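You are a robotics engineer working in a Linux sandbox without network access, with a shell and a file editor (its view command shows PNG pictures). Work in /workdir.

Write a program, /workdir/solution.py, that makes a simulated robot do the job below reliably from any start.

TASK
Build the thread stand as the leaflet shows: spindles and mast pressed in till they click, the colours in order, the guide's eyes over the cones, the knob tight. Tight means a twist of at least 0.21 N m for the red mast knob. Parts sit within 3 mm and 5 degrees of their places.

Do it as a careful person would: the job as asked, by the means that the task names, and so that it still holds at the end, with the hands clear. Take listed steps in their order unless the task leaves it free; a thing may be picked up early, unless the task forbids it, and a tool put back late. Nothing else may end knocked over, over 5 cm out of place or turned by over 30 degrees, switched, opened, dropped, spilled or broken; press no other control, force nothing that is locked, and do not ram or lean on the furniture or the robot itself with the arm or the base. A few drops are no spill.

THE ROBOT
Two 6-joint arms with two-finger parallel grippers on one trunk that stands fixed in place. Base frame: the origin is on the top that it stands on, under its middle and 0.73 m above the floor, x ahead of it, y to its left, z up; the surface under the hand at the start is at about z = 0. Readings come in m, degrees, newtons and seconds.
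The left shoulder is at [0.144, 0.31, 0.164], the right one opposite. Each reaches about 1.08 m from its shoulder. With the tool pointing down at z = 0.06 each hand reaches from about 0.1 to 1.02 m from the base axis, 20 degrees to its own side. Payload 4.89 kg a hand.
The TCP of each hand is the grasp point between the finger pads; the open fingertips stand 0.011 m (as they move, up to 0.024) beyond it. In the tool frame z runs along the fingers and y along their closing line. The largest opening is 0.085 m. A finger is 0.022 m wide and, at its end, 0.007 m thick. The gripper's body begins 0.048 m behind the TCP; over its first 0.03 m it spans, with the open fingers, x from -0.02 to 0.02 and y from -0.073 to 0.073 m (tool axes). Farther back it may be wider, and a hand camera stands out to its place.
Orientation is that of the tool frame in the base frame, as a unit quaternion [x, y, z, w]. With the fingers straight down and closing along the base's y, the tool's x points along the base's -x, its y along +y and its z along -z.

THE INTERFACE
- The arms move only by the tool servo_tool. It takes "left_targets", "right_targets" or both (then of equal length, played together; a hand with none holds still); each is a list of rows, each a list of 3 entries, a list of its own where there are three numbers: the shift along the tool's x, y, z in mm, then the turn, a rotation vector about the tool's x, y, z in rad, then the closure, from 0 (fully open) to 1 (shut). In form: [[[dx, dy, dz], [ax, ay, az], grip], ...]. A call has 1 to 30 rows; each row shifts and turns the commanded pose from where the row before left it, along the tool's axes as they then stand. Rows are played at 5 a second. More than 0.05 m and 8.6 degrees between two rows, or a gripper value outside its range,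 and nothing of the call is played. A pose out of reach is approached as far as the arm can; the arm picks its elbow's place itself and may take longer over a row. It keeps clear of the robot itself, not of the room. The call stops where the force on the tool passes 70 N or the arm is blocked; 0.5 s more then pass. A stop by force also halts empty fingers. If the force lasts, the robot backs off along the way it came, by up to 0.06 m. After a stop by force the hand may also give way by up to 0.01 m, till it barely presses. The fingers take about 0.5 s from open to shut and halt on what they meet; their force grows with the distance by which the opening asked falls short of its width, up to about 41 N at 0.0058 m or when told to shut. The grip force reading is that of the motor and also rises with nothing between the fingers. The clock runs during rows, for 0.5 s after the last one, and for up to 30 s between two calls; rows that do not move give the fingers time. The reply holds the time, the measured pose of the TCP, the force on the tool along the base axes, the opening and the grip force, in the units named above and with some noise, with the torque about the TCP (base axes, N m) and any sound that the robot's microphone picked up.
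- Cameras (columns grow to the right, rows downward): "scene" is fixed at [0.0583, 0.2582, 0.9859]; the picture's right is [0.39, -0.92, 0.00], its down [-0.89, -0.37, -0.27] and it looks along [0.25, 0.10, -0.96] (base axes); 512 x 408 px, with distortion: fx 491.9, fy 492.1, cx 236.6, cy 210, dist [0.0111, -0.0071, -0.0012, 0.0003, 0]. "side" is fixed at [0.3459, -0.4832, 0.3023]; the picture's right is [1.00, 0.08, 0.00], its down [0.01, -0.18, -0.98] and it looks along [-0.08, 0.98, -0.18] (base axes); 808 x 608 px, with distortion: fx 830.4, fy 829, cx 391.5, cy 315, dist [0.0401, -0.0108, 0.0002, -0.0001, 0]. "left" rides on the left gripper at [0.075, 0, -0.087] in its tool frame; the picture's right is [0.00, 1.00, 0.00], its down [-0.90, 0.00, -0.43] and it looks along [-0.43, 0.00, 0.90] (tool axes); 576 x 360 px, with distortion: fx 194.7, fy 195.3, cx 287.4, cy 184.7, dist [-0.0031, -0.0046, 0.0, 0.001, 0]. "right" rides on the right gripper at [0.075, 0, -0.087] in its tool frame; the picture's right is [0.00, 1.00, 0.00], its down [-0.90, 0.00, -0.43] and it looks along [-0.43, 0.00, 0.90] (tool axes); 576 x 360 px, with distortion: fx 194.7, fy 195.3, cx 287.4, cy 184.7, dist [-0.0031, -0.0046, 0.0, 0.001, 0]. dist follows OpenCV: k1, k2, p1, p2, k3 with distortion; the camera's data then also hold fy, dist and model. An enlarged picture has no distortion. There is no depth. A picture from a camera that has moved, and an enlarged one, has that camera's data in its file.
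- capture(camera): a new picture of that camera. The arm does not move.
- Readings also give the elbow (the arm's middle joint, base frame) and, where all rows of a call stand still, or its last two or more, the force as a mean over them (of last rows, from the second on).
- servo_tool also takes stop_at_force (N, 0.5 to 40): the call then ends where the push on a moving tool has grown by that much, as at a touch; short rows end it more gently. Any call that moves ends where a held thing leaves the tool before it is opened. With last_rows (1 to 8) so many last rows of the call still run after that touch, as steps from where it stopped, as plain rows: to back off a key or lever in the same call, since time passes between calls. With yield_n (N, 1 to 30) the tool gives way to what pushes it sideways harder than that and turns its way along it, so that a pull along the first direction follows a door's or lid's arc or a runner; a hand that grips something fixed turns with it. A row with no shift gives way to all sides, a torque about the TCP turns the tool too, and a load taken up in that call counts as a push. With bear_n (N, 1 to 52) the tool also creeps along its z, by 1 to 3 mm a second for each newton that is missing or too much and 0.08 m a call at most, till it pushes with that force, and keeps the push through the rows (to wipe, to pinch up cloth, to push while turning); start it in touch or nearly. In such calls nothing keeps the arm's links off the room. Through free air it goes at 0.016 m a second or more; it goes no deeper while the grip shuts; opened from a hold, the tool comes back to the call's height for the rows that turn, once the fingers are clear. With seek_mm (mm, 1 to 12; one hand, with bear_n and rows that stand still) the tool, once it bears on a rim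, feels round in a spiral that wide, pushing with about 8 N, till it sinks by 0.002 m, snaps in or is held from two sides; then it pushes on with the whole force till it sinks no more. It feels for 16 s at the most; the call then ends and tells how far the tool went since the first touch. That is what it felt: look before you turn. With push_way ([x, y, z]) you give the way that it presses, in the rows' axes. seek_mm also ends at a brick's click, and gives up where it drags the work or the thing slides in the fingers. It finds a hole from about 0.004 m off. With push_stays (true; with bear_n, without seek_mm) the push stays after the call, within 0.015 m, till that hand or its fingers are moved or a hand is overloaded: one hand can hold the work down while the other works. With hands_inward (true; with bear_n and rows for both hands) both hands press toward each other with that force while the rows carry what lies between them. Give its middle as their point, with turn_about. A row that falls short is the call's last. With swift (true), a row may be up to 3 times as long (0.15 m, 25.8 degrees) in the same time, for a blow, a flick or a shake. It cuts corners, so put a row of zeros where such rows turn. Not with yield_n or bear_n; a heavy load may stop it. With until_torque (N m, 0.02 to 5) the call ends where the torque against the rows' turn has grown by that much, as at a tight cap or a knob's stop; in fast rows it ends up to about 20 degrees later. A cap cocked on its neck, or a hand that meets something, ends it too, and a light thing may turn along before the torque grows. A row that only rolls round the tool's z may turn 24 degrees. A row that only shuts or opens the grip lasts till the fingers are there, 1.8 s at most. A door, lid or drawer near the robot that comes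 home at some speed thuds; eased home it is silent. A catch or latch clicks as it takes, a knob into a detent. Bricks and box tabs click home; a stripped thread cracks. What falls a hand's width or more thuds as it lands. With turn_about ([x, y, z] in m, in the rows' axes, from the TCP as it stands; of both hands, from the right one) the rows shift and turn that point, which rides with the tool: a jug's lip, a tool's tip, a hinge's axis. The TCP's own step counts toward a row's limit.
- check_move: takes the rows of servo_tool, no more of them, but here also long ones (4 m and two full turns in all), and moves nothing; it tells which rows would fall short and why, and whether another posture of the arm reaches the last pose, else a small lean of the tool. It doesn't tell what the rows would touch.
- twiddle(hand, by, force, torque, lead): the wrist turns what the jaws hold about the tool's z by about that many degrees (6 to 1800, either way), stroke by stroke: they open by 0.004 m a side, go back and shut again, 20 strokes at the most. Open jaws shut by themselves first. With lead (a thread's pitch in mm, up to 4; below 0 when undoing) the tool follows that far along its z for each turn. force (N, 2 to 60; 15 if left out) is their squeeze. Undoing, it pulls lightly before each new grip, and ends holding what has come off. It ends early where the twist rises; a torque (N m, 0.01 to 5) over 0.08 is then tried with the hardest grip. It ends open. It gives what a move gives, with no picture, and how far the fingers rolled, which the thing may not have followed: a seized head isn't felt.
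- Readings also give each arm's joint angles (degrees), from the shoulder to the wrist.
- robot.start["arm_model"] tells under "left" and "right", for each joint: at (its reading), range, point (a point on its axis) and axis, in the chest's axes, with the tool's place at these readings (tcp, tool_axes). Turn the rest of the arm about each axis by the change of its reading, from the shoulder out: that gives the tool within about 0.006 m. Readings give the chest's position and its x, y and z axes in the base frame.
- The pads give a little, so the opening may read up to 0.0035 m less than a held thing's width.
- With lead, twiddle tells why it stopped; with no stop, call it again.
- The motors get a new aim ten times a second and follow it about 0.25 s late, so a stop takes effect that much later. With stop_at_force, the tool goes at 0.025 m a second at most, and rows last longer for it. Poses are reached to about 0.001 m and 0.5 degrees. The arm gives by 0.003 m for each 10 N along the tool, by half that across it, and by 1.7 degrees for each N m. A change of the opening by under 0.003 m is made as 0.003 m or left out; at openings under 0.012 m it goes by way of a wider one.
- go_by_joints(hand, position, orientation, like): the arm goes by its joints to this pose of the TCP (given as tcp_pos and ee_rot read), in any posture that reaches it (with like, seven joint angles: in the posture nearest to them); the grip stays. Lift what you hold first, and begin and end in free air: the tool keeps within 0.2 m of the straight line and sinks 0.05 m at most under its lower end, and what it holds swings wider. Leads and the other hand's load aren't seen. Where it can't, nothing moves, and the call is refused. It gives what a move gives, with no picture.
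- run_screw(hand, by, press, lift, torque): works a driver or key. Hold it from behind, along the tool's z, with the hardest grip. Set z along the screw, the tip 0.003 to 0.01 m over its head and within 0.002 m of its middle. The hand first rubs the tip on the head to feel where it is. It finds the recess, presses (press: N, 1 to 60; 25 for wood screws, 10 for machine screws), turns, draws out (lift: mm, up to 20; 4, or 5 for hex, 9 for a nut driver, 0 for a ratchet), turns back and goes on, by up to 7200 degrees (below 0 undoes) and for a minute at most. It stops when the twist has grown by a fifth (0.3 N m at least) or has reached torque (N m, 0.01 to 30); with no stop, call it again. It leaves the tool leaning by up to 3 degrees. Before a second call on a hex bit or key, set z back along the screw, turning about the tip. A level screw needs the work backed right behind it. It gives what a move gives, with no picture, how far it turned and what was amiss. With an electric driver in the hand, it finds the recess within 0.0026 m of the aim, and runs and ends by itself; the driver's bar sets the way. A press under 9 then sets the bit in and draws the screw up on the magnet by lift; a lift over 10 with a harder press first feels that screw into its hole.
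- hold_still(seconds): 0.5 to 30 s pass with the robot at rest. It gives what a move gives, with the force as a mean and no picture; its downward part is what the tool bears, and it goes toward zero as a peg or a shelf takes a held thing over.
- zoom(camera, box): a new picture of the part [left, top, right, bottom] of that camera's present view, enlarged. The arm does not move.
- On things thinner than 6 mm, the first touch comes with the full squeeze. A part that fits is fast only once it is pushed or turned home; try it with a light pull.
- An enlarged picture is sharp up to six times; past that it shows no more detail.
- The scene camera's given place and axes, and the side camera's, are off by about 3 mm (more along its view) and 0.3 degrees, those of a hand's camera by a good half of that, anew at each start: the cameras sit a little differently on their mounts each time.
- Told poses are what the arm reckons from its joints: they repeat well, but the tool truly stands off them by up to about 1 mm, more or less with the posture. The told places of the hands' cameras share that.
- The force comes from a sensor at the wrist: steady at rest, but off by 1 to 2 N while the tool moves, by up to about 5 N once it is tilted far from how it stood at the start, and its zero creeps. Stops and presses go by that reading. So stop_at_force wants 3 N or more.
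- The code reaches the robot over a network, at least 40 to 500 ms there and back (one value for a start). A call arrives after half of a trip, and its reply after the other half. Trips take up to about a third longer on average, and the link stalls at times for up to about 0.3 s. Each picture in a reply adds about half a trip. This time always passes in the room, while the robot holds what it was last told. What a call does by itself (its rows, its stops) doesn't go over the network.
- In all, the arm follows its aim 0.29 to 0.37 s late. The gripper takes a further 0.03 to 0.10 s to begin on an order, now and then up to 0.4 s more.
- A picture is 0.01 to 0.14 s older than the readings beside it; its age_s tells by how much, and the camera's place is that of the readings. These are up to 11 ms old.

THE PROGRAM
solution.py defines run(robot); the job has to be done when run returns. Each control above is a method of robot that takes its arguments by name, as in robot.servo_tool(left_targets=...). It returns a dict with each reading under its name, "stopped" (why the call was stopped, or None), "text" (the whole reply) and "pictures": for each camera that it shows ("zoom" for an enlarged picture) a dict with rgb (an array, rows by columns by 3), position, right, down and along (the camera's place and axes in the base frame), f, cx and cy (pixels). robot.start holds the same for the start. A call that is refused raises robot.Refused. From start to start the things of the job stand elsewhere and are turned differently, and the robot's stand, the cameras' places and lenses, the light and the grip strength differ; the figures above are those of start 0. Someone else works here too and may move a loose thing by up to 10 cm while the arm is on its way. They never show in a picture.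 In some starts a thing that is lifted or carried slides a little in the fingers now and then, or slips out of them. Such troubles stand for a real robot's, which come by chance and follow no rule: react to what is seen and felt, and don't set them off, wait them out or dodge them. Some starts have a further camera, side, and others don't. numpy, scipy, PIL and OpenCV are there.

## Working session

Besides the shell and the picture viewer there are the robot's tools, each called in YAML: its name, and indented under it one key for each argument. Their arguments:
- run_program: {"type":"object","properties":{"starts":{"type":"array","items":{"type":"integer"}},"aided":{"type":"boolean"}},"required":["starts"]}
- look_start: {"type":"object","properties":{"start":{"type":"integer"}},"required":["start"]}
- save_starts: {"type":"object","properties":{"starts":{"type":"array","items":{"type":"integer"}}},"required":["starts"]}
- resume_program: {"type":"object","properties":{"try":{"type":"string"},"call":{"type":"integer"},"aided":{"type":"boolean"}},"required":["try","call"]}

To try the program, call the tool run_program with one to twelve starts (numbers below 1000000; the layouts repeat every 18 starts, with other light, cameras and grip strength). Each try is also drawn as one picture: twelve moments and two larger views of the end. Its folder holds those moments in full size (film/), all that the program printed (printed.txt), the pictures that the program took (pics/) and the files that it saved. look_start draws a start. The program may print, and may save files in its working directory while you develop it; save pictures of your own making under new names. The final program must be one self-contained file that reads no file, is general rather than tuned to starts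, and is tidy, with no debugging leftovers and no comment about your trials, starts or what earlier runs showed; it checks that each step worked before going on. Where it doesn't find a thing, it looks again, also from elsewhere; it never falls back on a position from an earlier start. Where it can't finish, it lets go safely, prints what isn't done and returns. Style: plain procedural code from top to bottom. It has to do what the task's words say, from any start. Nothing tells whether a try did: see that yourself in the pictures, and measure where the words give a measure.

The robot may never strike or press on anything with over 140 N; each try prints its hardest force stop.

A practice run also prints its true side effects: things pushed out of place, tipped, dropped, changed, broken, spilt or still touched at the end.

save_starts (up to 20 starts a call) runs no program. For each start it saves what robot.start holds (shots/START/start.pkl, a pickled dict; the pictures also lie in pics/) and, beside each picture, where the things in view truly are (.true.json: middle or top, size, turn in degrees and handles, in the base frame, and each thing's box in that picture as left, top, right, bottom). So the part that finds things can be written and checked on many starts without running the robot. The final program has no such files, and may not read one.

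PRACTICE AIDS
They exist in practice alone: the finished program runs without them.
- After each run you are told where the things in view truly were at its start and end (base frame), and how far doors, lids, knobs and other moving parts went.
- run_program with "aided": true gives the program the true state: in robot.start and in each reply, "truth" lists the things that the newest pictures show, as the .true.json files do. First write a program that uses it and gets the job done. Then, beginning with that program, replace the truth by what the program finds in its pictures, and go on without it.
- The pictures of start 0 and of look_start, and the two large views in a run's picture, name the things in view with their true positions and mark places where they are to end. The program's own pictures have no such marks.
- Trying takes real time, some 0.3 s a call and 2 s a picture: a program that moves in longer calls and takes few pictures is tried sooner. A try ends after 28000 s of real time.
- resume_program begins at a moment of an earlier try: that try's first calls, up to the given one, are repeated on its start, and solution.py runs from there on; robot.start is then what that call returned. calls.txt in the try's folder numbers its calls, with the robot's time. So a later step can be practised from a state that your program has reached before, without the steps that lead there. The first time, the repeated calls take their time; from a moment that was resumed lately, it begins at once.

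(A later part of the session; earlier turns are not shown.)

```bash
cd /workdir && cat src/60_* src/65_* src/66_*
```

```text
# ---------------------------------------------------------------- looking

HAND_CAMERA = {}     # each hand camera's place in its tool frame, and its lens
BALL = unit(RANDOM.normal(size=(60, 3)))


def read_cameras(start):
    for name, picture in start["pictures"].items():
        view = make_view(name, picture)
        if name in HANDS:
            HAND_CAMERA[name] = dict(view, camera=inverse(tool_pose(name)) @ view["told"])
        else:
            ROOM["cameras"].append(view["told"][:3, 3])


def hand_view(hand, T):
    """What the hand's camera would be with the tool at T, without a picture."""
    return dict(HAND_CAMERA[hand], camera=T @ HAND_CAMERA[hand]["camera"] @ MOUNTS[hand], mask=None, hiders=[])


def gripper_solids(T, opening):
    half, tip = opening / 2 / MM, fingertip(opening) / MM
    pieces = [prism(rectangle(42, 60), -85, -47)]
    for s in (-1, 1):
        pieces += [at(prism(rectangle(24, 15), tip - 42, tip + 1), 0, s * (half + 7)),
                   at(prism(rectangle(40, 40), tip - 80, tip - 37), 0, s * (half + 18))]
    return moved(join(*pieces), T)["solids"]


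def mask_arms(view):
    """Marks what the arms hide in a view; a hand's own gripper hides only what lies behind it."""
    view["mask"] = np.zeros(view["image"].shape[:2], np.uint8)
    for hand in HANDS:
        centres, radii, link = body_balls(hand, joints(hand), STATE["reading"][hand + "_width"])
        pixels, depth = project(view, centres[0])
        if hand == view["name"]:
            view["hiders"] = gripper_solids(tool_pose(hand), STATE["reading"][hand + "_width"])
            depth[link >= 5] = 0
        for centre, radius, away in zip(centres[0], radii, depth):
            if away > radius + 0.01:
                rim = project(view, centre + radius * BALL)[0]
                cv2.fillConvexPoly(view["mask"], cv2.convexHull(np.clip(rim, -9999, 9999).astype(np.int32)), 1)
    return view


def take(camera, box=None):
    """A new view from a camera, or of a part of its picture, enlarged."""
    if box is None:
        picture = call("capture", camera=camera)["pictures"][camera]
    else:
        picture = call("zoom", camera=camera, box=[int(round(v)) for v in box])["pictures"]["zoom"]
    return mask_arms(make_view(camera, picture))


def take_close(hand, points, border=0.012):
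    """An enlarged view from a hand's camera that holds these points."""
    view = hand_view(hand, tool_pose(hand))
    pixels, depth = project(view, np.asarray(points))
    size = view["size"]
    low, high = np.clip(pixels.min(0), 0, size), np.clip(pixels.max(0), 0, size)
    extent = high - low + 2 * border * view["f"] / max(np.median(depth), 0.05)
    half = size / 2 * np.clip((extent / size).max(), 1 / 6, 1)
    middle = np.clip((low + high) / 2, half, size - half)
    return take(hand, [*(middle - half), *(middle + half)])


def viewpoints(hand, point, away):
    """Tool poses that give a hand's camera a clear view of a point, as (effort, eye, pose)."""
    scene, solids, found = setting(hand, alone=True), solids_around(), []
    for heading, tilt, more in product(range(0, 360, 30), (0, 20, 40), (0, 0.05, 0.1)):
        T = facing(point, heading * DEG, tilt * DEG) @ pose(-Z * (away + more))
        q = solve_joints(hand, T)
        if q is not None and clearance(scene, q)[0] > 0.02 and lowest_point(scene, q) > cruise():
            eye = hand_view(hand, T)["camera"][:3, 3]
            sight = np.linspace(point + 0.05 * unit(eye - point), eye, 12)
            centres, radii, link = body_balls(hand, q, scene["opening"])
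            blocked = (ball_gaps(sight[None], np.full(12, 0.01), centres[:, link < 5], radii[link < 5])[0] < 0
                       or hidden(sight[:1], eye, solids)[0])
            found.append((0.3 * np.abs(q - joints(hand)).sum() + tilt / 40 + 10 * more + 5 * blocked, eye, T))
    return found


def look_at(point, away, eyes, hands=HANDS):
    """Takes a hand's camera to a view of a point that differs from the earlier eyes; returns that hand, or None."""
    options = [(effort + 1.5 * (hand != STATE["busy"]) + 3 * (hand in STATE["held"]), hand, eye, T)
               for hand in hands for effort, eye, T in viewpoints(hand, point, away)
               if all(np.linalg.norm(eye - earlier) > 0.1 for earlier in eyes)]
    for _, hand, eye, T in sorted(options, key=lambda option: option[0])[:6]:
        with suppress(Trouble):
            make_way(hand, [T])
            travel(hand, T)
            eyes.append(eye)
            return hand
    return None


# ---------------------------------------------------------------- searching for shapes
# Views are laid onto level planes. Edges that truly lie in a plane fall on one another there, whatever the view.

def blind_spots(view, solids=()):
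    """Where in a view the robot or these solids hide the room."""
    columns, rows = np.meshgrid(*[np.arange(1.5, n, 4) for n in view["size"]])
    rays = np.stack([columns - view["middle"][0], rows - view["middle"][1], 0 * rows + view["f"]], -1) / view["f"]
    covered = hidden(apply(view["camera"], rays.reshape(-1, 3)), view["camera"][:3, 3], view["hiders"] + list(solids))
    covered = cv2.resize(covered.reshape(rows.shape).astype(np.uint8), tuple(view["size"].tolist()))
    return cv2.dilate(covered | view["mask"], np.ones((7, 7), np.uint8))


def make_chart(views, low=(-0.14, -0.65), high=(0.82, 0.85), cell=0.0025):
    size = [cv2.getOptimalDFTSize(int((b - a) / cell)) for a, b in zip(low, high)]
    spots = np.stack(np.meshgrid(*[a + cell * np.arange(n) for a, n in zip(low, size)], [0], indexing="ij"), -1)[:, :, 0]
    sources = []
    for view in views:
        blur = max(0.3, 0.35 * cell * view["f"] / view["camera"][2, 3])
        image = cv2.GaussianBlur(100 * np.log(view["image"].clip(0) + 15), (0, 0), blur)
        sources.append((view, image, 1 - blind_spots(view).astype(np.float32)))
    return dict(views=views, sources=sources, spots=spots.astype(np.float32), cell=cell, layers={})


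def edge_layer(chart, height):
    """The edges in one plane as complex numbers whose angle is twice that of the edge's normal."""
    total, weights = 0, 0.25
    for view, image, is_open in chart["sources"]:
        pixels, depth = project(view, chart["spots"] + Z * height)
        pixels = pixels.astype(np.float32)
        flat = cv2.remap(image, pixels, None, cv2.INTER_LINEAR, borderMode=cv2.BORDER_REPLICATE)
        slope = (cv2.Scharr(flat, -1, 0, 1) + 1j * cv2.Scharr(flat, -1, 1, 0)) / 32
        edges = (slope * slope).sum(2)
        edges /= np.maximum(np.abs(edges), 1.3 * cv2.GaussianBlur(np.abs(edges), (0, 0), 1.5)) + 25
        detail = (view["f"] * chart["cell"]) ** 2 * max(view["camera"][2, 3] - height, 0) / np.maximum(depth, 0.02) ** 3
        weight = cv2.remap(is_open, pixels, None, cv2.INTER_NEAREST) * (depth > 0.03) * np.minimum(detail, 1.5)
        total, weights = total + weight * edges, weights + weight
    return (total / weights).astype(np.complex64)


def search(chart, s, yaws=(0,), count=6):
    """The likeliest places of a shape that stands on the table, as (score, pose), best first."""
    points, tangents = edges_of(s, 50 * Z)
    apart = max(0.02, np.linalg.norm(points[:, :2], axis=1).max())
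    shares = np.mean([~hidden(points, turn(Z, a) @ (Z + 0.5 * X), s["solids"]) for a in np.arange(6) * np.pi / 3], 0)
    level = (np.abs(tangents[:, 2]) < 0.3) & (shares > 0.2)
    points, tangents, shares = points[level], tangents[level], shares[level] ** 2
    heights, size = np.round(points[:, 2] / 0.004).astype(int), chart["spots"].shape[:2]
    for height in set(heights) - set(chart["layers"]):
        layer = edge_layer(chart, height * 0.004)
        parts = np.dstack([layer.real, layer.imag])
        parts = cv2.GaussianBlur(parts, (0, 0), 0.6) - cv2.GaussianBlur(parts, (0, 0), 5)
        chart["layers"][height] = fft2(parts[..., 0] + 1j * parts[..., 1])
    best, best_yaw = np.full(size, -1.0), np.zeros(size)
    for yaw in yaws:
        R, spectrum = turn(Z, yaw * DEG), 0
        cells = np.round(points @ R.T / chart["cell"]).astype(int)[:, :2] % size
        values = -shares * (tangents @ R.T @ [1, 1j, 0]) ** 2 / shares.sum()
        for height in set(heights):
            stamp, here = np.zeros(size, np.complex64), heights == height
            np.add.at(stamp, tuple(cells[here].T), values[here])
            spectrum = spectrum + chart["layers"][height] * fft2(stamp).conj()
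        score = ifft2(spectrum).real
        best, best_yaw = np.maximum(best, score), np.where(score > best, yaw, best_yaw)
    found = []
    for _ in range(count):
        cell = np.unravel_index(best.argmax(), size)
        found.append((best[cell], pose(chart["spots"][cell], turn(Z, best_yaw[cell] * DEG))))
        best[np.linalg.norm(chart["spots"] - chart["spots"][cell], axis=2) < apart] = -1
    return found


# ---------------------------------------------------------------- searching for a part that has fallen
# Random poses are scored on the edges that no known thing explains, and the best are varied ever less. A pose is a
# row: x and y of the part's middle, the height that it rests on, the heading toward which it leans, and the lean.

def strange_edges(view, spot):
    """A view's sharp edges, but for those of known things (two channels, at twice their angle), and what is in sight."""
    pixel = max(1.0, 1.2 * MM * view["f"] / np.linalg.norm(view["camera"][:3, 3] - spot))
    covered = blind_spots(view, solids_around("base", "rack"))
    known = covered.copy()
    for name in {"base", "rack"} & set(standing()):
        for place in project(view, visible_edges(view, placed_shape(name))[0])[0]:
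            cv2.circle(known, place.round().astype(int).tolist(), round(2 * pixel), 1, -1)
    slope = ((view["gx"] + 1j * view["gy"]) ** 2).sum(2)
    sharp = cv2.morphologyEx(np.sqrt(np.abs(slope)), cv2.MORPH_TOPHAT, np.ones((7, 7), np.uint8)) ** 2
    slope *= (1 - known) * sharp / (sharp + 4 * view["grain"] ** 2) / (np.abs(slope) + 1e-6)
    field = cv2.GaussianBlur(np.dstack([slope.real, slope.imag, 1 - covered]).astype(np.float32), (0, 0), 1.2 * pixel)
    field[[0, -1]], field[:, [0, -1]] = 0, 0
    return field


def middle_of(s):
    return (corners_of(s).min(0) + corners_of(s).max(0)) / 2


def sketch(s):
    """A shape about its middle: hull corners, and edge points in random order as (point, direction, offset aside)."""
    sides = [[*(a + share * (b - a)), *unit(b - a), side * (ra + share * (rb - ra))] for a, ra, b, rb in s["tapers"]
             for share in np.arange(0, 1, 1.5 * MM / np.linalg.norm(b - a)) for side in (-1, 1)]
    edges = RANDOM.permutation(np.vstack([np.c_[s["points"], s["tangents"], 0 * s["points"][:, 0]], *sides]))
    corners = corners_of(s)
    return corners[ConvexHull(corners).vertices] - middle_of(s), edges - np.r_[middle_of(s), 0, 0, 0, 0]


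def row_frames(rows, corners):
    R = Rotation.from_euler("ZY", rows[:, 3:]).as_matrix()
    return R, np.c_[rows[:, :2], rows[:, 2] - (R[:, 2] @ corners.T).min(1)]


def best_rows(rows, corners, edges, fields):
    """The rows of poses in the order of how well these edges fall on those of the views' fields."""
    scores = []
    for some in np.array_split(rows, 1 + len(rows) // 10000):
        (R, middles), total, weight = row_frames(some, corners), 0, 0.7
        points, tangents = middles[:, None] + edges[:, :3] @ R.swapaxes(1, 2), edges[:, 3:6] @ R.swapaxes(1, 2)
        for view, field in fields:
            outline = points + edges[:, 6:] * unit(np.cross(R[:, :, 2], middles - view["camera"][:3, 3]))[:, None]
            pixels = project(view, outline)[0]
            seen, ways = sample(field, pixels), unit(project(view, outline + MM * tangents)[0] - pixels)
            total = total + (seen @ [1, 1j, 0] * (ways @ [1, -1j]) ** 2).real.mean(1)
            weight = weight + seen[..., 2].mean(1)
        scores.append(total / weight)
    return rows[np.argsort(np.concatenate(scores))]


def distinct(rows, count):
    kept = rows[:1]
    for row in rows:
        if len(kept) < count and np.linalg.norm((kept - row) * [1, 1, 1, 0, 0.03], axis=1).min() > 0.012:
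            kept = np.vstack([kept, row])
    return kept


def search_fallen(s, views, spot, reach):
    """The likeliest poses of a shape that stands, lies or leans near a spot, on the table, the base or the rack."""
    (corners, edges), fields = sketch(s), [(view, strange_edges(view, spot)) for view in views]
    length, n = np.ptp(corners[:, 2]), 100000 + int(3e6 * reach)
    rows = RANDOM.uniform([*spot[:2] - reach, 0, 0, 0], [*spot[:2] + reach, 0, 2 * np.pi, 2], (n, 5))
    rows[:, 2] = RANDOM.choice((0, 0, 0.016, 0.034), n)
    rows[:n // 5, 4], rows[n // 5:3 * n // 5, 4] = 0, np.pi / 2
    for count, keep in ((5, 60000), (20, 8000), (80, 8000)):
        rows = best_rows(rows, corners, edges[:count], fields)[:keep]
    for size in (5, 4, 3, 2, 1.5, 1):
        rows = np.repeat(distinct(rows, 50), 100, 0)
        steps = RANDOM.normal(size=rows.shape) * RANDOM.random((len(rows), 1)) * [1, 1, 0, 2 / length, 2 / length]
        steps[:, :2] += RANDOM.normal(size=(len(rows), 1)) * 20 * length * row_frames(rows, corners)[0][:, :2, 2]
        steps[np.isin(rows[:, 4], (0, np.pi / 2)), 4] = 0
        steps[rows[:, 4] == 0, 3] *= 20
        rows = best_rows(rows + size * MM * steps, corners, edges[:160], fields)
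    return [pose(middle, R) @ pose(-middle_of(s)) for R, middle in zip(*row_frames(distinct(rows, 25), corners))]


# ---------------------------------------------------------------- finding the things on the table

REDNESS = {"knob": (0.22, 1), "pink cone": (0.135, 0.7), "cream cone": (-0.07, 0.135), "teal cone": (-1, -0.07)}
YAWS = {"base": range(0, 360, 5), "rack": range(0, 180, 3), "guide": range(0, 360, 6), "leaflet": range(-104, -75, 2)}
LEVEL = (8, 8, 0.01, 0.01, 0.01, 5)


def has_colour(name, T, views):
    low, high = REDNESS.get(name, (-1, 1))
    return low < redness(shape_of(name), T, views) < high


def slid_to_fit(name, T, views):
    """Slides a wide thing along its x till its ends lie on the strongest edges."""
    s = shape_of(name)
    ends = np.abs(s["tangents"][:, 0]) < 0.5
    ends = shape(s["points"][ends], s["tangents"][ends])

    def contrast(A):
        seen = [(view, *visible_edges(view, moved(ends, A))[:2]) for view in views]
        powers = [seek_edges(view, *edge_pixels(view, p, t)[:2], 2)[1] for view, p, t in seen if len(p)]
        return sum(np.minimum(power, 20).sum() for power in powers)

    places = sorted((T @ pose(X * x) for x in np.arange(-0.3, 0.3, 0.004)), key=contrast, reverse=True)
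    return next((A for A in places[:12] if has_place(name, A, 0.012)), T)


def candidates(name, chart):
    """Places where the chart shows the thing standing, as (certainty, pose), best first."""
    kind, views, found = kind_of(name), chart["views"], []
    s, around = assembly(name) if kind == "base" else shape_of(name), solids_around(*family(name))
    for score, T in search(chart, s, YAWS.get(kind, (0,)), 4 if kind in YAWS else 8):
        if score > 0.13 and kind == "leaflet":
            T = slid_to_fit(name, fit(s, T, views, (0.01, 8, 0.01, 0.01, 0.01, 2), (5, 3), axes=T[:3, :3]), views)
        if score > 0.13 and has_place(name, T):
            T = fit(s, T, views, LEVEL, (4, 2.5, 1.5), around)
            if has_colour(name, T, views) and has_place(name, T):
                found.append((score * agreement(s, T, views, around)[0], T))
    return sorted(found, key=lambda f: -f[0])


def fallen_candidates(name, views, spot, reach):
    """Poses near a spot in which the views show a fallen part, as (certainty, pose), best first."""
    s, around, found = shape_of(name), solids_around(), []
    for T in search_fallen(s, views, spot, reach):
        for spread, doubt in ((3, 3, 0.3, 0.3, 0.3, 3), 0), ((3, 3, 3, 4, 4, 4), 0.05):
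            T = fit(s, T, views, spread, (2.5, 1.5, 1), around, pivot=middle_of(s)) if has_place(name, T, -0.01) else T
            share, sights = agreement(s, T, views, around)
            corners = apply(T, corners_of(s))
            if (has_place(name, T, -0.003) and has_colour(name, T, views) and corners[:, 2].min() > -0.003
                    and corners[:, 1].mean() < ROOM["wall"] - 0.025):
                found.append((share * min(sights / 2, 1) ** 0.5 - doubt, T))
    return sorted(found, key=lambda f: -f[0])


def find_wall(views):
    """The wall's foot is the strongest long line on the robot's left."""
    chart = make_chart(views, (0, 0.44), (0.6, 0.95))
    lines = -edge_layer(chart, 0).real.mean(0)
    ROOM["wall"] = float(chart["spots"][0, (lines - cv2.GaussianBlur(lines[None], (0, 0), 6)[0]).argmax(), 1])


def find_things(views, least):
    """Notes afresh each thing that the views show with at least this certainty."""
    THINGS.clear()
    chart = make_chart(views)
    for name in ON_TABLE:
        found = candidates(name, chart)
        log("find", name, [(round(c, 2), show(T)) for c, T in found[:2]])  #D
        if found and found[0][0] > (0.06 if name in BYSTANDERS else least):
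            note(name, found[0][1])


def fill_rack(views):
    """Tells at which end of the rack the mast stands; the spindles stand in the other holes."""
    upper = join(bar(14, 14, 110, 200, 4), bar(10, 10, 200, 216))

    def mast_shows(T):
        first = T @ rack_seats("mast")[0]["T"]
        return agreement(upper, fit(upper, first, views, (2, 2, 0.01, 0.01, 0.01, 0.01), (3, 2)), views)[0]

    note("rack", max((THINGS["rack"]["T"] @ spin(yaw) for yaw in (0, 180)), key=mast_shows))
    for name, seat in zip((*SPINDLES, "mast"), rack_seats("spindle") + rack_seats("mast")):
        note(name, seat_pose(seat), "rack")
```

```bash
cd /workdir && cat src/67_* src/70_*
```

```text
# ---------------------------------------------------------------- keeping track of the things

STANDING = (4, 4, 0.5, 0.1, 0.1, 3)


def best_fit(name, starts, view, spread, **options):
    """The best fit of a thing, with what sits on it, from several first guesses: agreement, share in sight, pose."""
    s, around = assembly(name), solids_around(*family(name))
    lobes = (0, 15, -15) if name == "knob" else (0,)
    fits = [fit(s, T @ spin(yaw), [view], spread, others=around, **options) for T in starts for yaw in lobes]
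    return max(((*agreement(s, T, [view], around), T) for T in fits), key=lambda found: found[0] * found[1] ** 0.2)


def sighting(hand, name, T, spread):
    """Fits a thing that should be near T to an enlarged picture: agreement, share in sight, pose."""
    view = take_close(hand, corners_of(moved(assembly(name), T)))
    share, sights, found = best_fit(name, [T], view, spread)
    snap("locate", name, view, T, found, share, sights)  #D
    return share, sights, found


def locate(hand, name, T, spread=STANDING, least=0.5):
    """The pose of a thing that should be near T; None if a close look does not show it there."""
    share, sights, found = sighting(hand, name, T, spread)
    return found if share > least and sights > 0.15 else None


def confirm(hand, name):
    """Makes sure of a thing's pose, as far as it is in sight, before the hand works on it."""
    T = THINGS[name]["T"]
    share, sights, found = sighting(hand, name, levelled(T) if name in ("base", "rack") else T, STANDING)
    if sights > 0.1 and share < 0.5:
        lose(name)
        raise Trouble(f"the {name} is not where it was")
    if sights > 0.1:
        note(name, found, THINGS[name]["on"])


def look_around(hand):
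    """Makes sure that the loose things near a hand are still where they were."""
    view = take(hand)
    for name in standing():
        T = THINGS[name]["T"]
        near = np.linalg.norm((T - tool_pose(hand))[:2, 3]) < 0.2
        if near and THINGS[name]["on"] is None and kind_of(name) != "leaflet":
            share, sights, found = best_fit(name, [T], view, STANDING, reaches=(3, 2, 1.2))
            log("  around", name, f"{share:.2f} {sights:.2f} {distance(T, found) / MM:.1f}")  #D
            if sights > 0.4 and (share < 0.55 or distance(T, found) > 2.5 * MM):
                confirm(hand, name)


def table_spots(near):
    """Points all over the table's working part, nearest first."""
    spots = [np.array([x, y, 0]) for x in (0.18, 0.42) for y in np.arange(ROOM["wall"] - 0.13, -0.3, -0.24)]
    return sorted(spots, key=lambda spot: np.linalg.norm(spot - near))


def near_sight(view, T):
    return in_sight(view, T[None, :3, 3])[0] and distance(T, view["camera"]) < 0.5


def find_seated(name, view, seats):
    """Notes a thing if it is in one of the seats that this view holds."""
    for seat in seats:
        if THINGS[name]["lost"] and not sitter(seat) and near_sight(view, seat_pose(seat)):
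            confirm(view["name"], seat["on"])
            if locate(view["name"], name, seat_pose(seat), SEATED, 0.7) is not None:
                note(name, seat_pose(seat), seat["on"])


def find_standing(name, views):
    """Notes a thing if it stands on the table near the last view; else returns a place farther off that may be it."""
    hints = []
    for certainty, T in candidates(name, make_chart(views + [take("scene")]))[:4]:
        T = spun_like(T, THINGS[name]["T"], 180) if name == "rack" else T
        log("  place", name, round(certainty, 2), show(T))  #D
        if near_sight(views[-1], T):
            found = locate(views[-1]["name"], name, T, least=0.7)
            if found is not None:
                note(name, found)
                return []
        elif certainty > 0.15:
            hints.append(T[:3, 3])
    return hints[:1]


def find_fallen(name, views, spot):
    """Notes a part if it has fallen near a spot: the likeliest places are looked at closely from three sides."""
    s, tried = shape_of(name), []
    for certainty, T in fallen_candidates(name, views, spot, 0.2):
        middle, close, eyes = apply(T, middle_of(s)), [], []
        if certainty < 0.45 or len(tried) > 2 or any(np.linalg.norm(middle - place) < 0.035 for place in tried):
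            continue
        tried.append(middle)
        while len(close) < 3 and look_at(middle, 0.16 + middle[2], eyes):
            close.append(take_close(STATE["busy"], apply(T, corners_of(s)), 0.04))
        found = fallen_candidates(name, close, middle, 0.035) if len(close) > 1 else []
        log_fallen(name, certainty, T, found, views, close, spot)  #D
        if found and found[0][0] > 0.6:
            return note(name, found[0][1])


def find_again(name, seats, rounds):
    """Looks for a thing in these seats and all around: from where the hand is, then at spot after spot."""
    last = THINGS[name]["T"][:3, 3] * [1, 1, 0]
    spots, visited = [last] + table_spots(last), []
    while spots and len(visited) < rounds and THINGS[name]["lost"]:
        spot, views, eyes, hints = spots.pop(0), [], [], []
        visited.append(spot)
        while THINGS[name]["lost"] and len(eyes) < 3 and (not views and spot is last or look_at(spot, 0.24, eyes)):
            views.append(take(STATE["busy"]))
            find_seated(name, views[-1], seats)
            if THINGS[name]["lost"] and kind_of(name) not in RODS:
                hints = find_standing(name, views[-3:])
        if THINGS[name]["lost"] and kind_of(name) in GRIPS and len(views) > 1:
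            find_fallen(name, views, spot)
        spots = [hint for hint in hints if np.linalg.norm(visited - hint, axis=1).min() > 0.05] + spots


def find_lost(seats):
    """Finds what is lost from view; seats tells for a part where it may have come to sit."""
    for name in [name for name, thing in THINGS.items() if thing["lost"] and thing["on"] is None]:
        needed = name not in BYSTANDERS and (name != "rack" or "mast" not in family("base"))
        find_again(name, seats.get(name, []) + rack_seats(name), 12 if needed else 1)
        if THINGS[name]["lost"] and needed:
            raise Trouble(f"the {name} is nowhere to be seen")
        if THINGS[name]["lost"]:
            del THINGS[name]


def survey(start):
    """Looks all around from where the hands start, finds how the cameras sit, and finds the things."""
    views = [mask_arms(make_view(name, start["pictures"][name])) for name in (*HANDS, "scene")]
    find_wall(views)
    for hand in HANDS:
        T = shifted(tool_pose(hand), Z * max(0.34 - tool_pose(hand)[2, 3], 0))
        slide(hand, T, 0.03)
        for roll in (115, -115, 0):
            with suppress(Trouble):
                travel(hand, T @ spin(roll))
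                views.append(take(hand))
    find_things([view for view in views if view["name"] in HANDS], 0.12)
    marks = [name for name in THINGS if kind_of(name) != "leaflet"]
    calibrate([shape_of(name) for name in marks], [THINGS[name]["T"] for name in marks], views, 1, (7, 5, 3.5, 2.5, 1.5))
    find_things(views, 0.17)
    find_wall(views)
    ROOM["back"] = max([THINGS[name]["T"][0, 3] + 0.205 for name in THINGS if "leaflet" in name], default=ROOM["back"])
    for name in ON_TABLE:
        if name not in THINGS and name not in BYSTANDERS:
            THINGS[name] = dict(T=pose((0.3, ROOM["wall"] - 0.35, 0)), on=None, lost=True)
    find_lost({})
    fill_rack([view for view in views if view["name"] in HANDS] + [take(STATE["busy"])])
    corners = np.vstack([corners_of(placed_shape(name)) for name in standing(BYSTANDERS)])
    ROOM["area"] = cv2.convexHull(corners[:, :2].astype(np.float32))


def calibrate_closely(hand):
    """Finds more exactly how a hand's camera sits, from three near views of the base."""
    eyes, views = [], []
    while len(views) < 3 and look_at(THINGS["base"]["T"][:3, 3], 0.18, eyes, [hand]):
        confirm(hand, "base")
        views.append(take_close(hand, corners_of(placed_shape("base"))))
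        views[-1]["hiders"] += solids_around(*family("base"))
    if len(views) > 1:
        note("base", calibrate([assembly("base")], [THINGS["base"]["T"]], views, 0.5, (3, 2, 1.2, 0.8, 0.6))[0])
    log("mount", hand, len(views), np.round(twist_between(np.eye(4), MOUNTS[hand]) / np.repeat([MM, DEG], 3), 2))  #D
    STATE["calibrated"].add(hand)


# ---------------------------------------------------------------- choosing grips
# Per kind, in mm: how low on it the fingertips reach, its width there and its top; then the turn (degrees) that
# leaves it the same. A grip is the tool's pose in the part's frame.

GRIPS = {
    "spindle": dict(floor=58, width=10, top=90, same=15),
    "holder": dict(floor=6.5, width=33, top=36, same=15),
    "cone": dict(floor=66, width=43, top=108, same=15),
    "mast": dict(floor=172, width=14, top=228, same=90),
    "guide": dict(floor=3, width=25, top=18, same=360),
    "knob": dict(floor=4, width=30, top=20, same=15),
}
TILTS = (0, 15, 30, -15, 45, -30, 60, -45)
LIFT, HOVER = 0.04, 0.035      # how far a part is lifted to be free, and how high it is brought over a seat's rim


def grip_of(name, yaw, tilt):
    """The grip that is turned about the part's axis and tilted off it, the camera's side rising."""
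    g, sine, cosine = GRIPS[kind_of(name)], abs(np.sin(tilt * DEG)), np.cos(tilt * DEG)
    depth = 4 + 8 * sine
    point = Z * (g["floor"] + depth * cosine + 11 * sine) * MM
    return facing(point, yaw * DEG, tilt * DEG) @ pose(Z * (depth * MM - fingertip(g["width"] * MM)))


def open_for(name):
    return (GRIPS[kind_of(name)]["width"] + 18) * MM


def backed(name, T, more=0.0):
    """The tool's pose drawn back from a grip till the fingers are well clear of the part."""
    g = GRIPS[kind_of(name)]
    return T @ pose(-Z * ((g["top"] - g["floor"] + 22) * MM + more))


def room_along(scene, *poses):
    path = straight(scene["hand"], *poses, step=0.025)
    return -1.0 if path is None else clearance(scene, path).min()


def room_cost(room):
    return np.inf if room < 2.5 * MM else max(0.016 - room, 0) ** 2 / 0.008 ** 2


def grip_cost(scene, name, T, rise):
    """The cost of the tightness for open fingers that come to or leave T, and for closed ones up to rise above it."""
    scene = dict(scene, opening=open_for(name), load=None)
    room = room_along(scene, backed(name, T), T)
    if room > 0:
        room = min(room, room_along(dict(scene, opening=GRIPS[kind_of(name)]["width"] * MM), T, shifted(T, Z * rise)))
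    return room_cost(room)


def ready_pose(hand, name, T):
    """Where the hand waits before it goes in to the grip at T: drawn back to cruising height if there is room."""
    scene, near = setting(hand, alone=True, opening=open_for(name)), backed(name, T)
    poses = [backed(name, T, more) for more in np.linspace(max(cruise() + 0.03 - near[2, 3], 0), 0, 4)]
    return next((A for A in poses if room_along(scene, A, near) > 0.008), near)


def roll_cost(hand, T, q):
    return np.abs(solve_joints(hand, T) - q)[3:].sum() / 20


def bad_luck(name, hand, T):
    """The cost of a grip for being like those that did not work on this part."""
    return sum(1 + 4 * (angle_between(T, tried) < 40 * DEG) for what, which, tried in STATE["mishaps"]
               if (what, which) == (name, hand) and distance(T, tried) < 0.04)


def yaws_for(name):
    return (90, 270) if name == "guide" else range(0, 360, GRIPS[kind_of(name)]["same"])


def can_take(name):
    """Whether there is room for any grip on a part where it stands."""
    scenes = [setting(hand, [name], alone=True) for hand in HANDS]
    return any(grip_cost(scene, name, THINGS[name]["T"] @ grip_of(name, yaw, tilt), LIFT) < 2
               for tilt in TILTS for scene in scenes for yaw in yaws_for(name))


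def ways_to_carry(name, start, seat):
    """Yields ways (hand, grip, goal) to take a part at start and to lower it into a seat, the best first."""
    same, ways = GRIPS[kind_of(name)]["same"], []
    tiers = [(abs(tilt) / 30 + 0.3 * (tilt < 0) + 0.7 * (hand != STATE["busy"]), hand, tilt)
             for hand in HANDS for tilt in TILTS]
    if name == "knob" and seat["on"]:      # it is screwed on about the tool's axis, which needs room all around
        tiers = [(toll + sum(min(grip_cost(setting(hand, [name], alone=True), name, seat_pose(seat) @ grip_of(name, yaw, 0), 0), 3)
                             for yaw in range(0, 360, 45)), hand, 0) for toll, hand, tilt in tiers if tilt == 0]
    for toll, hand, tilt in sorted(tiers):
        while ways and ways[0][0] < toll:
            yield ways.pop(0)[1:]
        scene, at_goal = setting(hand, [name], alone=True), {}
        for yaw in yaws_for(name):
            grip = grip_of(name, yaw, tilt)
            cost, options = toll + grip_cost(scene, name, start @ grip, LIFT) + bad_luck(name, hand, start @ grip), []
            for extra in range(0, 360, same) if cost < np.inf else ():
                goal, key = seat_pose(seat) @ spin(extra), (yaw + extra) % 360
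                if key not in at_goal:
                    at_goal[key] = grip_cost(scene, name, goal @ grip, seat["depth"] + HOVER)
                if at_goal[key] < np.inf:
                    effort = (roll_cost(hand, start @ grip, joints(hand))
                              + roll_cost(hand, goal @ grip, solve_joints(hand, start @ grip)))
                    options.append((cost + at_goal[key] + effort, hand, grip, goal))
            ways += sorted(options, key=lambda way: way[0])[:1]
        ways.sort(key=lambda way: way[0])
    yield from (way[1:] for way in ways)


def choose_way(name, seat):
    """The best hand and grip with which the whole trip to a seat can be made; None if there is none."""
    for hand, grip, goal in islice(ways_to_carry(name, THINGS[name]["T"], seat), 12):
        taking, giving = THINGS[name]["T"] @ grip, goal @ grip
        ready, lifted = ready_pose(hand, name, taking), shifted(taking, Z * LIFT)
        hover = shifted(giving, Z * (seat["depth"] + HOVER))
        make_way(hand, [ready, taking, hover, giving])
        laden = setting(hand, [name], opening=GRIPS[kind_of(name)]["width"] * MM, load=(kind_of(name), inverse(grip)))
        paths = [path_to(setting(hand, opening=open_for(name)), tool_pose(hand), ready),
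                 straight(hand, ready, taking, lifted), path_to(laden, lifted, hover), straight(hand, hover, giving)]
        log("  way", name, hand, f"tilt {180 - lean_of(grip) / DEG:.0f}", [p is not None for p in paths])  #D
        if all(path is not None for path in paths) and in_reach(hand, paths):
            return hand, grip
    return None


def free_seats(name):
    """Places where a part can be set down for a while: holes of the rack, or the roomiest spots among the parts."""
    if kind_of(name) in RODS:
        return [seat for seat in rack_seats(name) if not sitter(seat)]
    spots = [(x, y, 0) for x in np.arange(0.1, 0.55, 0.035) for y in np.arange(-0.1, ROOM["wall"] - 0.1, 0.035)
             if cv2.pointPolygonTest(ROOM["area"], (x, y), True) > 0.02]
    blocks, seats = blocks_around(name) + SHAPES["robot"]["blocks"], []
    for spot, yaw in product(spots, range(0, 360, 90) if name == "guide" else (0,)):
        T = pose(spot, THINGS["base"]["T"][:3, :3]) @ spin(yaw)
        room = block_gaps(corners_of(moved(shape_of(name), T)), blocks).min()
        if room > 0.02 and distance(T, THINGS[name]["T"]) > 0.02:
            seats.append((distance(T, THINGS["base"]["T"]) - 8 * min(room, 0.07), dict(on=None, T=T, depth=0.0)))
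    return [seat for _, seat in sorted(seats, key=lambda option: option[0])]
```

```bash
cd /workdir && cat src/80_* src/85_* src/90_*
```

```text
# ---------------------------------------------------------------- taking a part

def reach_for(hand, name, grip):
    """Brings the open fingers around a part, looking at it on the way."""
    planned = THINGS[name]["T"]

    def target():
        return spun_like(THINGS[name]["T"], planned, 1 if GRIPS[kind_of(name)]["same"] < 90 else 360) @ grip

    STATE["opening"][hand] = open_for(name)
    travel(hand, ready_pose(hand, name, target()))
    look_around(hand)
    if distance(tool_pose(hand), backed(name, target())) > 0.015:
        confirm(hand, name)
        slide(hand, backed(name, target()))
    confirm(hand, name)
    if distance(THINGS[name]["T"], planned) > 0.007:
        raise Trouble(f"the {name} has moved")
    settle(hand, backed(name, target()))
    if slide(hand, target(), 0.005, stop_at_force=5)["stopped"]:
        STATE["mishaps"].append((name, hand, target()))
        settle(hand, backed(name, tool_pose(hand), 0.01))
        raise Trouble(f"the fingers met something on the way to the {name}")
    settle(hand, target())


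def pick(hand, name, grip):
    """Takes a part and lifts it free."""
    reach_for(hand, name, grip)
    width = GRIPS[kind_of(name)]["width"] * MM
    STATE["opening"][hand] = set_fingers(hand, 0)[hand + "_width"]
    if abs(STATE["opening"][hand] - width) > 4 * MM:
        set_fingers(hand, open_for(name))
        STATE["mishaps"].append((name, hand, tool_pose(hand)))
        settle(hand, backed(name, tool_pose(hand)))
        lose(name)
        raise Trouble(f"the fingers did not close on the {name} as they should")
    inside = inverse(tool_pose(hand)) @ THINGS[name]["T"]
    inside[1, 3] -= apply(inside, pinch_point(name))[1]
    STATE["held"][hand] = dict(name=name, grip=inside, taken=inside, width=width)
    note(name, THINGS[name]["T"])
    slide(hand, shifted(tool_pose(hand), Z * LIFT), 0.01)


def pinch_point(name):
    return Z * (GRIPS[kind_of(name)]["floor"] + 8) * MM


def measure_grip(hand):
    """Finds how the part sits in the fingers: as it did, or slid and swung between the pads."""
    load, tool = STATE["held"][hand], tool_pose(hand)
    name, T = load["name"], tool @ load["taken"]
    view = take_close(hand, corners_of(moved(shape_of(name), T)), 0.02)
    options = dict(axes=tool[:3, :3], pivot=pinch_point(name))
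    sway = 0.15 if kind_of(name) == "spindle" else 1      # a spindle's mirroring shaft shows little of its lean
    share, sights, found = best_fit(name, [T], view, (1.5, 0.5, 1, 0.1, sway, 0.1), **options)
    snap("grip", name, view, T, found, share, sights)  #D
    pinch, steps = pose(apply(T, pinch_point(name)), tool[:3, :3]), np.arange(-6, 7) * int(sway)
    guesses = [shifted(pinch @ pose(X * aside * MM, turn(Y, swing * DEG)) @ inverse(pinch) @ T, -Z * down * MM)
               for aside, swing, down in product(set(steps[::2] * 1.5), set(steps * 3), range(-9, 31, 2))]
    guesses = likeliest(shape_of(name), guesses, view, 8)
    slid = best_fit(name, guesses, view, (4 * sway, 0.5, 4, 0.1, 4 * sway, 0.1), **options)
    snap("slid", name, view, T, slid[2], *slid[:2])  #D
    if slid[0] > max(share + 0.12, 0.65):
        share, sights, found = slid
        load["taken"] = inverse(tool) @ found
        log("  accept", np.round(twist_between(T, found) / np.repeat([MM, DEG], 3)).astype(int).tolist())  #D
    if share > 0.45:
        load["grip"] = inverse(tool) @ found
    log_held(hand)  #D


def likeliest(s, guesses, view, count):
    """The guesses at a shape's pose whose edges fall most nearly on edges of the picture."""
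    T = guesses[len(guesses) // 2]
    points, tangents = edges_of(moved(s, T), view["camera"][:3, 3])
    shown = ~hidden(points, view["camera"][:3, 3], moved(s, T)["solids"])
    points, tangents = apply(inverse(T), points[shown]), tangents[shown] @ T[:3, :3]
    slope = ((view["gx"] + 1j * view["gy"]) ** 2).sum(2)
    slope /= np.abs(slope) + 6 * view["grain"] ** 2
    field = cv2.GaussianBlur(np.dstack([slope.real, slope.imag]), (0, 0), 0.8 * MM * view["f"] / distance(T, view["camera"]))

    def score(A):
        pixels, normals, _ = edge_pixels(view, apply(A, points), tangents @ A[:3, :3].T)
        return (sample(field, pixels[:, None])[:, 0] @ [1, 1j] * (normals @ [1, -1j]) ** 2).real.mean()

    return sorted(guesses, key=score, reverse=True)[:count]


# ---------------------------------------------------------------- setting a part into its seat

SEATED = (1.5, 1.5, 1, 1, 1, 2)


def carry_over(hand, seat):
    """Takes the held part to above a seat; returns the seat as spun to suit the arm, or None if there is no way."""
    load = STATE["held"][hand]
    name, grip, rise = load["name"], inverse(load["grip"]), seat["depth"] + HOVER
    scene, options = setting(hand, alone=True), []
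    for extra in range(0, 360, GRIPS[kind_of(name)]["same"]):
        T = seat_pose(seat) @ spin(extra) @ grip
        cost = grip_cost(scene, name, T, rise)
        if cost < np.inf and (name != "knob" or not seat["on"] or lean_of(T) > 174 * DEG):
            options.append((cost + roll_cost(hand, T, joints(hand)), extra, T))
    for _, extra, T in sorted(options, key=lambda option: option[0])[:6]:
        make_way(hand, [T, shifted(T, Z * rise)])
        paths = [path_to(setting(hand), tool_pose(hand), shifted(T, Z * rise)), straight(hand, shifted(T, Z * rise), T)]
        if paths[0] is not None and in_reach(hand, paths):
            follow(hand, paths[0], shifted(T, Z * rise))
            return dict(seat, T=seat["T"] @ spin(extra))
    return None


def tool_over(hand, seat, height):
    """The tool's pose that holds its part at this height over a seat."""
    return shifted(seat_pose(seat), Z * height) @ inverse(STATE["held"][hand]["grip"])


def height_over(hand, seat):
    return (tool_pose(hand) @ STATE["held"][hand]["grip"] - seat_pose(seat))[2, 3]


def lower(hand, seat, force):
    """Lowers the held part till it meets this force, slowly at the rim and at the bottom; tells whether it did."""
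    heights = [height_over(hand, seat)]
    while len(heights) < 2 or heights[-1] > -4 * MM:
        heights.append(heights[-1] - (2 if min(abs(heights[-1] - seat["depth"]), heights[-1]) < 8 * MM else 5) * MM)
    reply = play(hand, [shifted(aimed(hand), Z * (height - heights[0])) for height in heights[1:]], stop_at_force=force)
    log("  lowered to", round(height_over(hand, seat) / MM, 1))  #D
    return bool(reply["stopped"])


def push_down(hand, force, shifts):
    """Presses straight down with a steady force while the tool goes through these shifts."""
    play(hand, [shifted(aimed(hand), shift) for shift in shifts], bear_n=force, push_way=(-tool_pose(hand)[2, :3]).tolist())


def force_on(hand):
    return np.array(STATE["reading"][hand + "_ft_force"])


def feel_for_hole(hand, seat):
    """Rubs the held part round in a small spiral, pressing lightly, till it sinks or is held from the side."""
    first, rest, out = height_over(hand, seat), force_on(hand), np.sqrt(np.linspace(0, 1, 61))
    spiral = 2.6 * MM * out[:, None] * np.stack([np.cos(8 * np.pi * out), np.sin(8 * np.pi * out), 0 * out], 1)
    for steps in np.diff(spiral, axis=0).reshape(-1, 2, 3):
        push_down(hand, 4, np.cumsum(steps, 0))
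        if height_over(hand, seat) < first - 2 * MM or np.linalg.norm((force_on(hand) - rest)[:2]) > 7:
            break
    log("  felt to", round(height_over(hand, seat) / MM, 1))  #D


def sight_mast(hand):
    """Looks past the held part at the mast's tip, which tells its place better than the base far below does."""
    here, T = tool_pose(hand), THINGS["base"]["T"]
    for aside in (0.03, -0.03):
        if room_along(setting(hand), here, here @ pose(Y * aside)) > 0.004:
            settle(hand, here @ pose(Y * aside))
            break
    whole = assembly("base")
    tip = (whole["points"][:, 2] > 0.17) & (np.linalg.norm(whole["points"][:, :2] - [0, MAST_Y * MM], axis=1) < 0.02)
    tip = shape(whole["points"][tip], whole["tangents"][tip], solids=whole["solids"])
    view, around = take_close(hand, apply(T, tip["points"])), solids_around(*family("base"))
    found = fit(tip, T, [view], (2, 2, 0.3, 0.01, 0.01, 0.01), (2, 1.2, 0.8, 0.6), around)
    share, sights = agreement(tip, found, [view], around)
    snap("tip", "base", view, T, found, share, sights)  #D
    if share > 0.6 and sights > 0.4:
        note("base", found)


def insert(hand, seat):
    """Lines the held part up with a seat by sight and lowers it to the bottom."""
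    name = STATE["held"][hand]["name"]
    look_around(hand)
    measure_grip(hand)
    if seat["on"]:
        confirm(hand, seat["on"])
        if name in ("guide", "knob"):
            sight_mast(hand)
            settle(hand, tool_over(hand, seat, seat["depth"] + HOVER))
        settle(hand, tool_over(hand, seat, seat["depth"] + 6 * MM))
        if name not in ("guide", "knob"):
            confirm(hand, seat["on"])
        measure_grip(hand)
    settle(hand, tool_over(hand, seat, seat["depth"] + 3 * MM))
    touched, entered = lower(hand, seat, 4), max(seat["depth"] / 3, 3 * MM)
    for force in (8, 14) if touched and seat["on"] else ():
        if height_over(hand, seat) > entered:
            feel_for_hole(hand, seat)
        if height_over(hand, seat) > 3.5 * MM:
            lower(hand, seat, force)
    if not touched or (seat["on"] and height_over(hand, seat) > entered):
        settle(hand, shifted(tool_pose(hand), Z * (seat["depth"] + HOVER - height_over(hand, seat))))
        raise Trouble(f"the {name} did not go in")


def let_go(hand, seat):
    """Opens the fingers, draws them back and checks that the part is in its seat."""
    name = STATE["held"].pop(hand)["name"]
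    note(name, seat_pose(seat), seat["on"])
    set_fingers(hand, open_for(name))
    settle(hand, backed(name, tool_pose(hand), 0.01))
    if seat["on"]:
        confirm(hand, seat["on"])
    T = locate(hand, name, seat_pose(seat), SEATED)
    if not clicked() and (T is None or distance(T, seat_pose(seat)) > 3.5 * MM):
        lose(name)
        raise Trouble(f"the {name} does not sit where it was put")
    if not seat["on"]:
        note(name, T)


def move(name, seat):
    """Takes a part, unless a hand has it already, and lowers it into a seat; returns the seat as spun, or None."""
    if not hand_with(name):
        way = choose_way(name, seat)
        while way and way[0] not in STATE["calibrated"]:
            calibrate_closely(way[0])
            way = choose_way(name, seat)
        if way is None:
            return None
        pick(way[0], name, way[1])
        measure_grip(way[0])
    spun = carry_over(hand_with(name), seat)
    if spun:
        insert(hand_with(name), spun)
    return spun


def foreseen(steps, work):
    """What work() gives in the room as it will be after these steps."""
    now = dict(THINGS)
    for names, seat in steps:
        for name in [name for name in names if THINGS[name]["on"] != "base"][:1]:
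            THINGS[name] = dict(T=seat_pose(seat), on="base", lost=False)
    result = work()
    THINGS.update(now)
    return result


def set_aside(name, then=None, steps=()):
    """Sets a part down in a free place from which, after these steps, it can be taken on to the seat then."""
    seats = (seat for seat in free_seats(name)[:40]
             if then is None or foreseen(steps, lambda: next(ways_to_carry(name, seat_pose(seat), then), None)))
    spun = next(filter(None, (move(name, seat) for seat in islice(seats, 8))), None)
    if spun is None:
        raise Trouble(f"there is no way to move the {name}")
    let_go(hand_with(name), spun)


def bring(name, seat):
    """Lowers a part into its seat, by way of a free place where one grip does not serve both ends."""
    spun = move(name, seat)
    if spun is None:
        set_aside(name, seat)
        spun = move(name, seat)
    if spun is None:
        raise Trouble(f"there is no way to bring the {name} to its seat")
    return spun


# ---------------------------------------------------------------- pressing home and tightening

KNOB_TIGHT = make_seat("base", (0, MAST_Y, 234))


def clicked():
    return any(word in STATE["heard"] for word in ("snap", "click"))


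def over_top(name, heading, tilt):
    """The tool's pose in which the shut fingers' lowest edge touches the middle of a part's top."""
    top = apply(THINGS[name]["T"], Z * GRIPS[kind_of(name)]["top"] * MM)
    return facing(top, heading * DEG, tilt * DEG) @ pose((0.01 * np.sign(tilt), 0, -fingertip(0)))


def press_home(name):
    """Presses on a part's top with shut fingers, ever harder, till it clicks."""
    options = []
    for hand in HANDS:
        scene = setting(hand, [name], alone=True, opening=0.0)
        for heading, tilt in product(range(0, 360, 20), (0, 15, 30, -15)):
            T = over_top(name, heading, tilt)
            cost = room_cost(room_along(scene, shifted(T, Z * 0.025), shifted(T, -Z * 0.004)))
            if cost < np.inf:
                cost += abs(tilt) / 15 + 1.5 * (hand != STATE["busy"]) + roll_cost(hand, T, joints(hand))
                options.append((cost, hand, heading, tilt))
    if not options:
        raise Trouble(f"there is no way to press on the {name}")
    _, hand, heading, tilt = min(options)
    make_way(hand, [over_top(name, heading, tilt)])
    if hand not in STATE["calibrated"]:
        calibrate_closely(hand)
    travel(hand, shifted(over_top(name, heading, tilt), Z * 0.025))
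    confirm(hand, "base")
    set_fingers(hand, 0)
    T = over_top(name, heading, tilt)
    settle(hand, shifted(T, Z * 0.006))
    touched = slide(hand, shifted(T, -Z * 0.004), 0.002, stop_at_force=4)["stopped"]
    for force in (15, 25, 35, 45, 52):
        if touched and not clicked() and tool_pose(hand)[2, 3] > T[2, 3] - 0.004:
            push_down(hand, force, np.zeros((6, 3)))
    settle(hand, shifted(T, Z * 0.03))
    if not touched:
        lose(name)
    if not clicked():
        raise Trouble(f"the {name} did not click")


def twist_on(hand):
    """Grips the knob, rolls it slowly on and opens; tells whether it resisted with the torque of a tight knob."""
    set_fingers(hand, 0)
    reply = play(hand, [aimed(hand) @ spin(1.5 * (i + 1)) for i in range(30)], until_torque=0.3)
    set_fingers(hand, open_for("knob"))
    log("  twist", reply[hand + "_wrist_torque"], reply["stopped"])  #D
    return "torque grew" in (reply["stopped"] or "")


def tighten(seat):
    """Screws the knob down on the guide; seat is where it sits when it is tight."""
    hand = hand_with("knob")
    if hand:
        note("knob", tool_pose(hand) @ STATE["held"].pop(hand)["grip"], "base")
    else:
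        hand, grip, _ = next(ways_to_carry("knob", THINGS["knob"]["T"], seat), (None, None, None))
        if hand is None:
            raise Trouble("there is no way to the knob")
        make_way(hand, [THINGS["knob"]["T"] @ grip])
        reach_for(hand, "knob", grip)
    STATE["opening"][hand] = open_for("knob")
    for _ in range(6):
        reply = call("twiddle", hand=hand, by=1800, force=15, torque=0.28, lead=1.0)
        tight = "torque asked" in reply["text"] and twist_on(hand)
        if tight or reply[hand + "_width"] < 0.03:
            break
    set_fingers(hand, open_for("knob"))
    settle(hand, backed("knob", tool_pose(hand), 0.01))
    note("knob", seat_pose(seat), "base")
    confirm(hand, "base")
    if locate(hand, "knob", seat_pose(seat), SEATED) is None:
        lose("knob")
        raise Trouble("the knob is not down on the guide")
    if not tight:
        raise Trouble("the knob is not tight")


# ---------------------------------------------------------------- the job

def list_steps():
    """The leaflet's steps as (parts that may be used, seat); the sockets far from the left arm are filled first."""
    def socket(i):
        return apply(THINGS["base"]["T"], np.array([SOCKET_X[i], SOCKET_Y, 0]) * MM)

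    order = sorted(range(3), key=lambda i: -np.linalg.norm(socket(i) - STATE["arm"]["left"]["foot"]))
    return ([(SPINDLES, make_seat("base", (SOCKET_X[i], SOCKET_Y, 16), 34)) for i in order]
            + [(HOLDERS, make_seat("base", (SOCKET_X[i], SOCKET_Y, 34), 106)) for i in order]
            + [((CONES[i],), make_seat("base", (SOCKET_X[i], SOCKET_Y, 38), 106)) for i in order]
            + [(("mast",), make_seat("base", (0, MAST_Y, 16), 42)),
               (("guide",), make_seat("base", (0, MAST_Y, 216), 244)),
               (("knob",), make_seat("base", (0, MAST_Y, 240), 244))])


def next_part(names, seat):
    """Of like parts, the one that is in the seat or in a hand already, else the free one that is easiest to bring."""
    free = [name for name in names if THINGS[name]["on"] != "base"]
    begun = [name for name in names if hand_with(name) or name == sitter(seat)]
    if begun or len(free) < 2:
        return (begun + free + list(names))[0]
    free.sort(key=lambda name: -distance(THINGS[name]["T"], pose(STATE["arm"]["left"]["foot"])))
    return next((name for name in free if next(ways_to_carry(name, THINGS[name]["T"], seat), None)), free[0])


def save_from_blocking(steps):
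    """Sets aside each later part that the growing stand would put out of the hands' reach."""
    for i, ((name, *others), seat) in enumerate(steps):
        if i and not others and not foreseen(steps[:i], lambda: can_take(name)) and can_take(name):
            set_aside(name, seat, steps[:i])


def do_step(steps):
    names, seat = steps[0]
    find_lost({name: [seat, KNOB_TIGHT] if name == "knob" else [seat] for name in names})
    name = next_part(names, seat)
    log("== step", name)  #D
    if THINGS[name]["on"] != "base":
        STATE["heard"] = ""
        spun = bring(name, seat)
        hand = hand_with(name)
        if kind_of(name) in RODS and not clicked():
            slide(hand, shifted(tool_pose(hand), -Z * 0.007), 0.0015, stop_at_force=15)
        if name != "knob":
            let_go(hand, spun)
    if kind_of(name) in RODS and not clicked():
        press_home(name)
    if name == "knob":
        tighten(KNOB_TIGHT)


def persist(work, *arguments, attempts=7):
    """Does a piece of work, beginning it anew after a trouble; tells whether it got done."""
    for _ in range(attempts):
        try:
            work(*arguments)
            return True
        except (Trouble, STATE["robot"].Refused) as trouble:
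            print(trouble)
            log("!! trouble", trouble)  #D
    return False


def withdraw():
    """Sets down what a hand still holds and raises both hands clear."""
    for hand in list(STATE["held"]):
        persist(set_aside, STATE["held"][hand]["name"], attempts=1)
    for hand in HANDS:
        path = way_out(setting(hand), joints(hand), 0.07)[1]
        if len(path) > 1:
            follow(hand, path, forward(hand, path[-1])[0][0])


def run(robot):
    dev_begin(robot)  #D
    STATE.update(robot=robot, reading=robot.start, opening={hand: 0.085 for hand in HANDS})
    read_arm_model(robot.start)
    read_cameras(robot.start)
    if not persist(survey, robot.start, attempts=1):
        return print("Not done: the parts were not all found, so nothing is built.")
    steps = list_steps()
    while steps:
        persist(save_from_blocking, steps, attempts=2)
        if not persist(do_step, steps):
            break
        steps.pop(0)
    persist(withdraw, attempts=2)
    print("Not done: " + ", ".join(kind_of(names[0]) for names, _ in steps) if steps else "The thread stand is built.")
```

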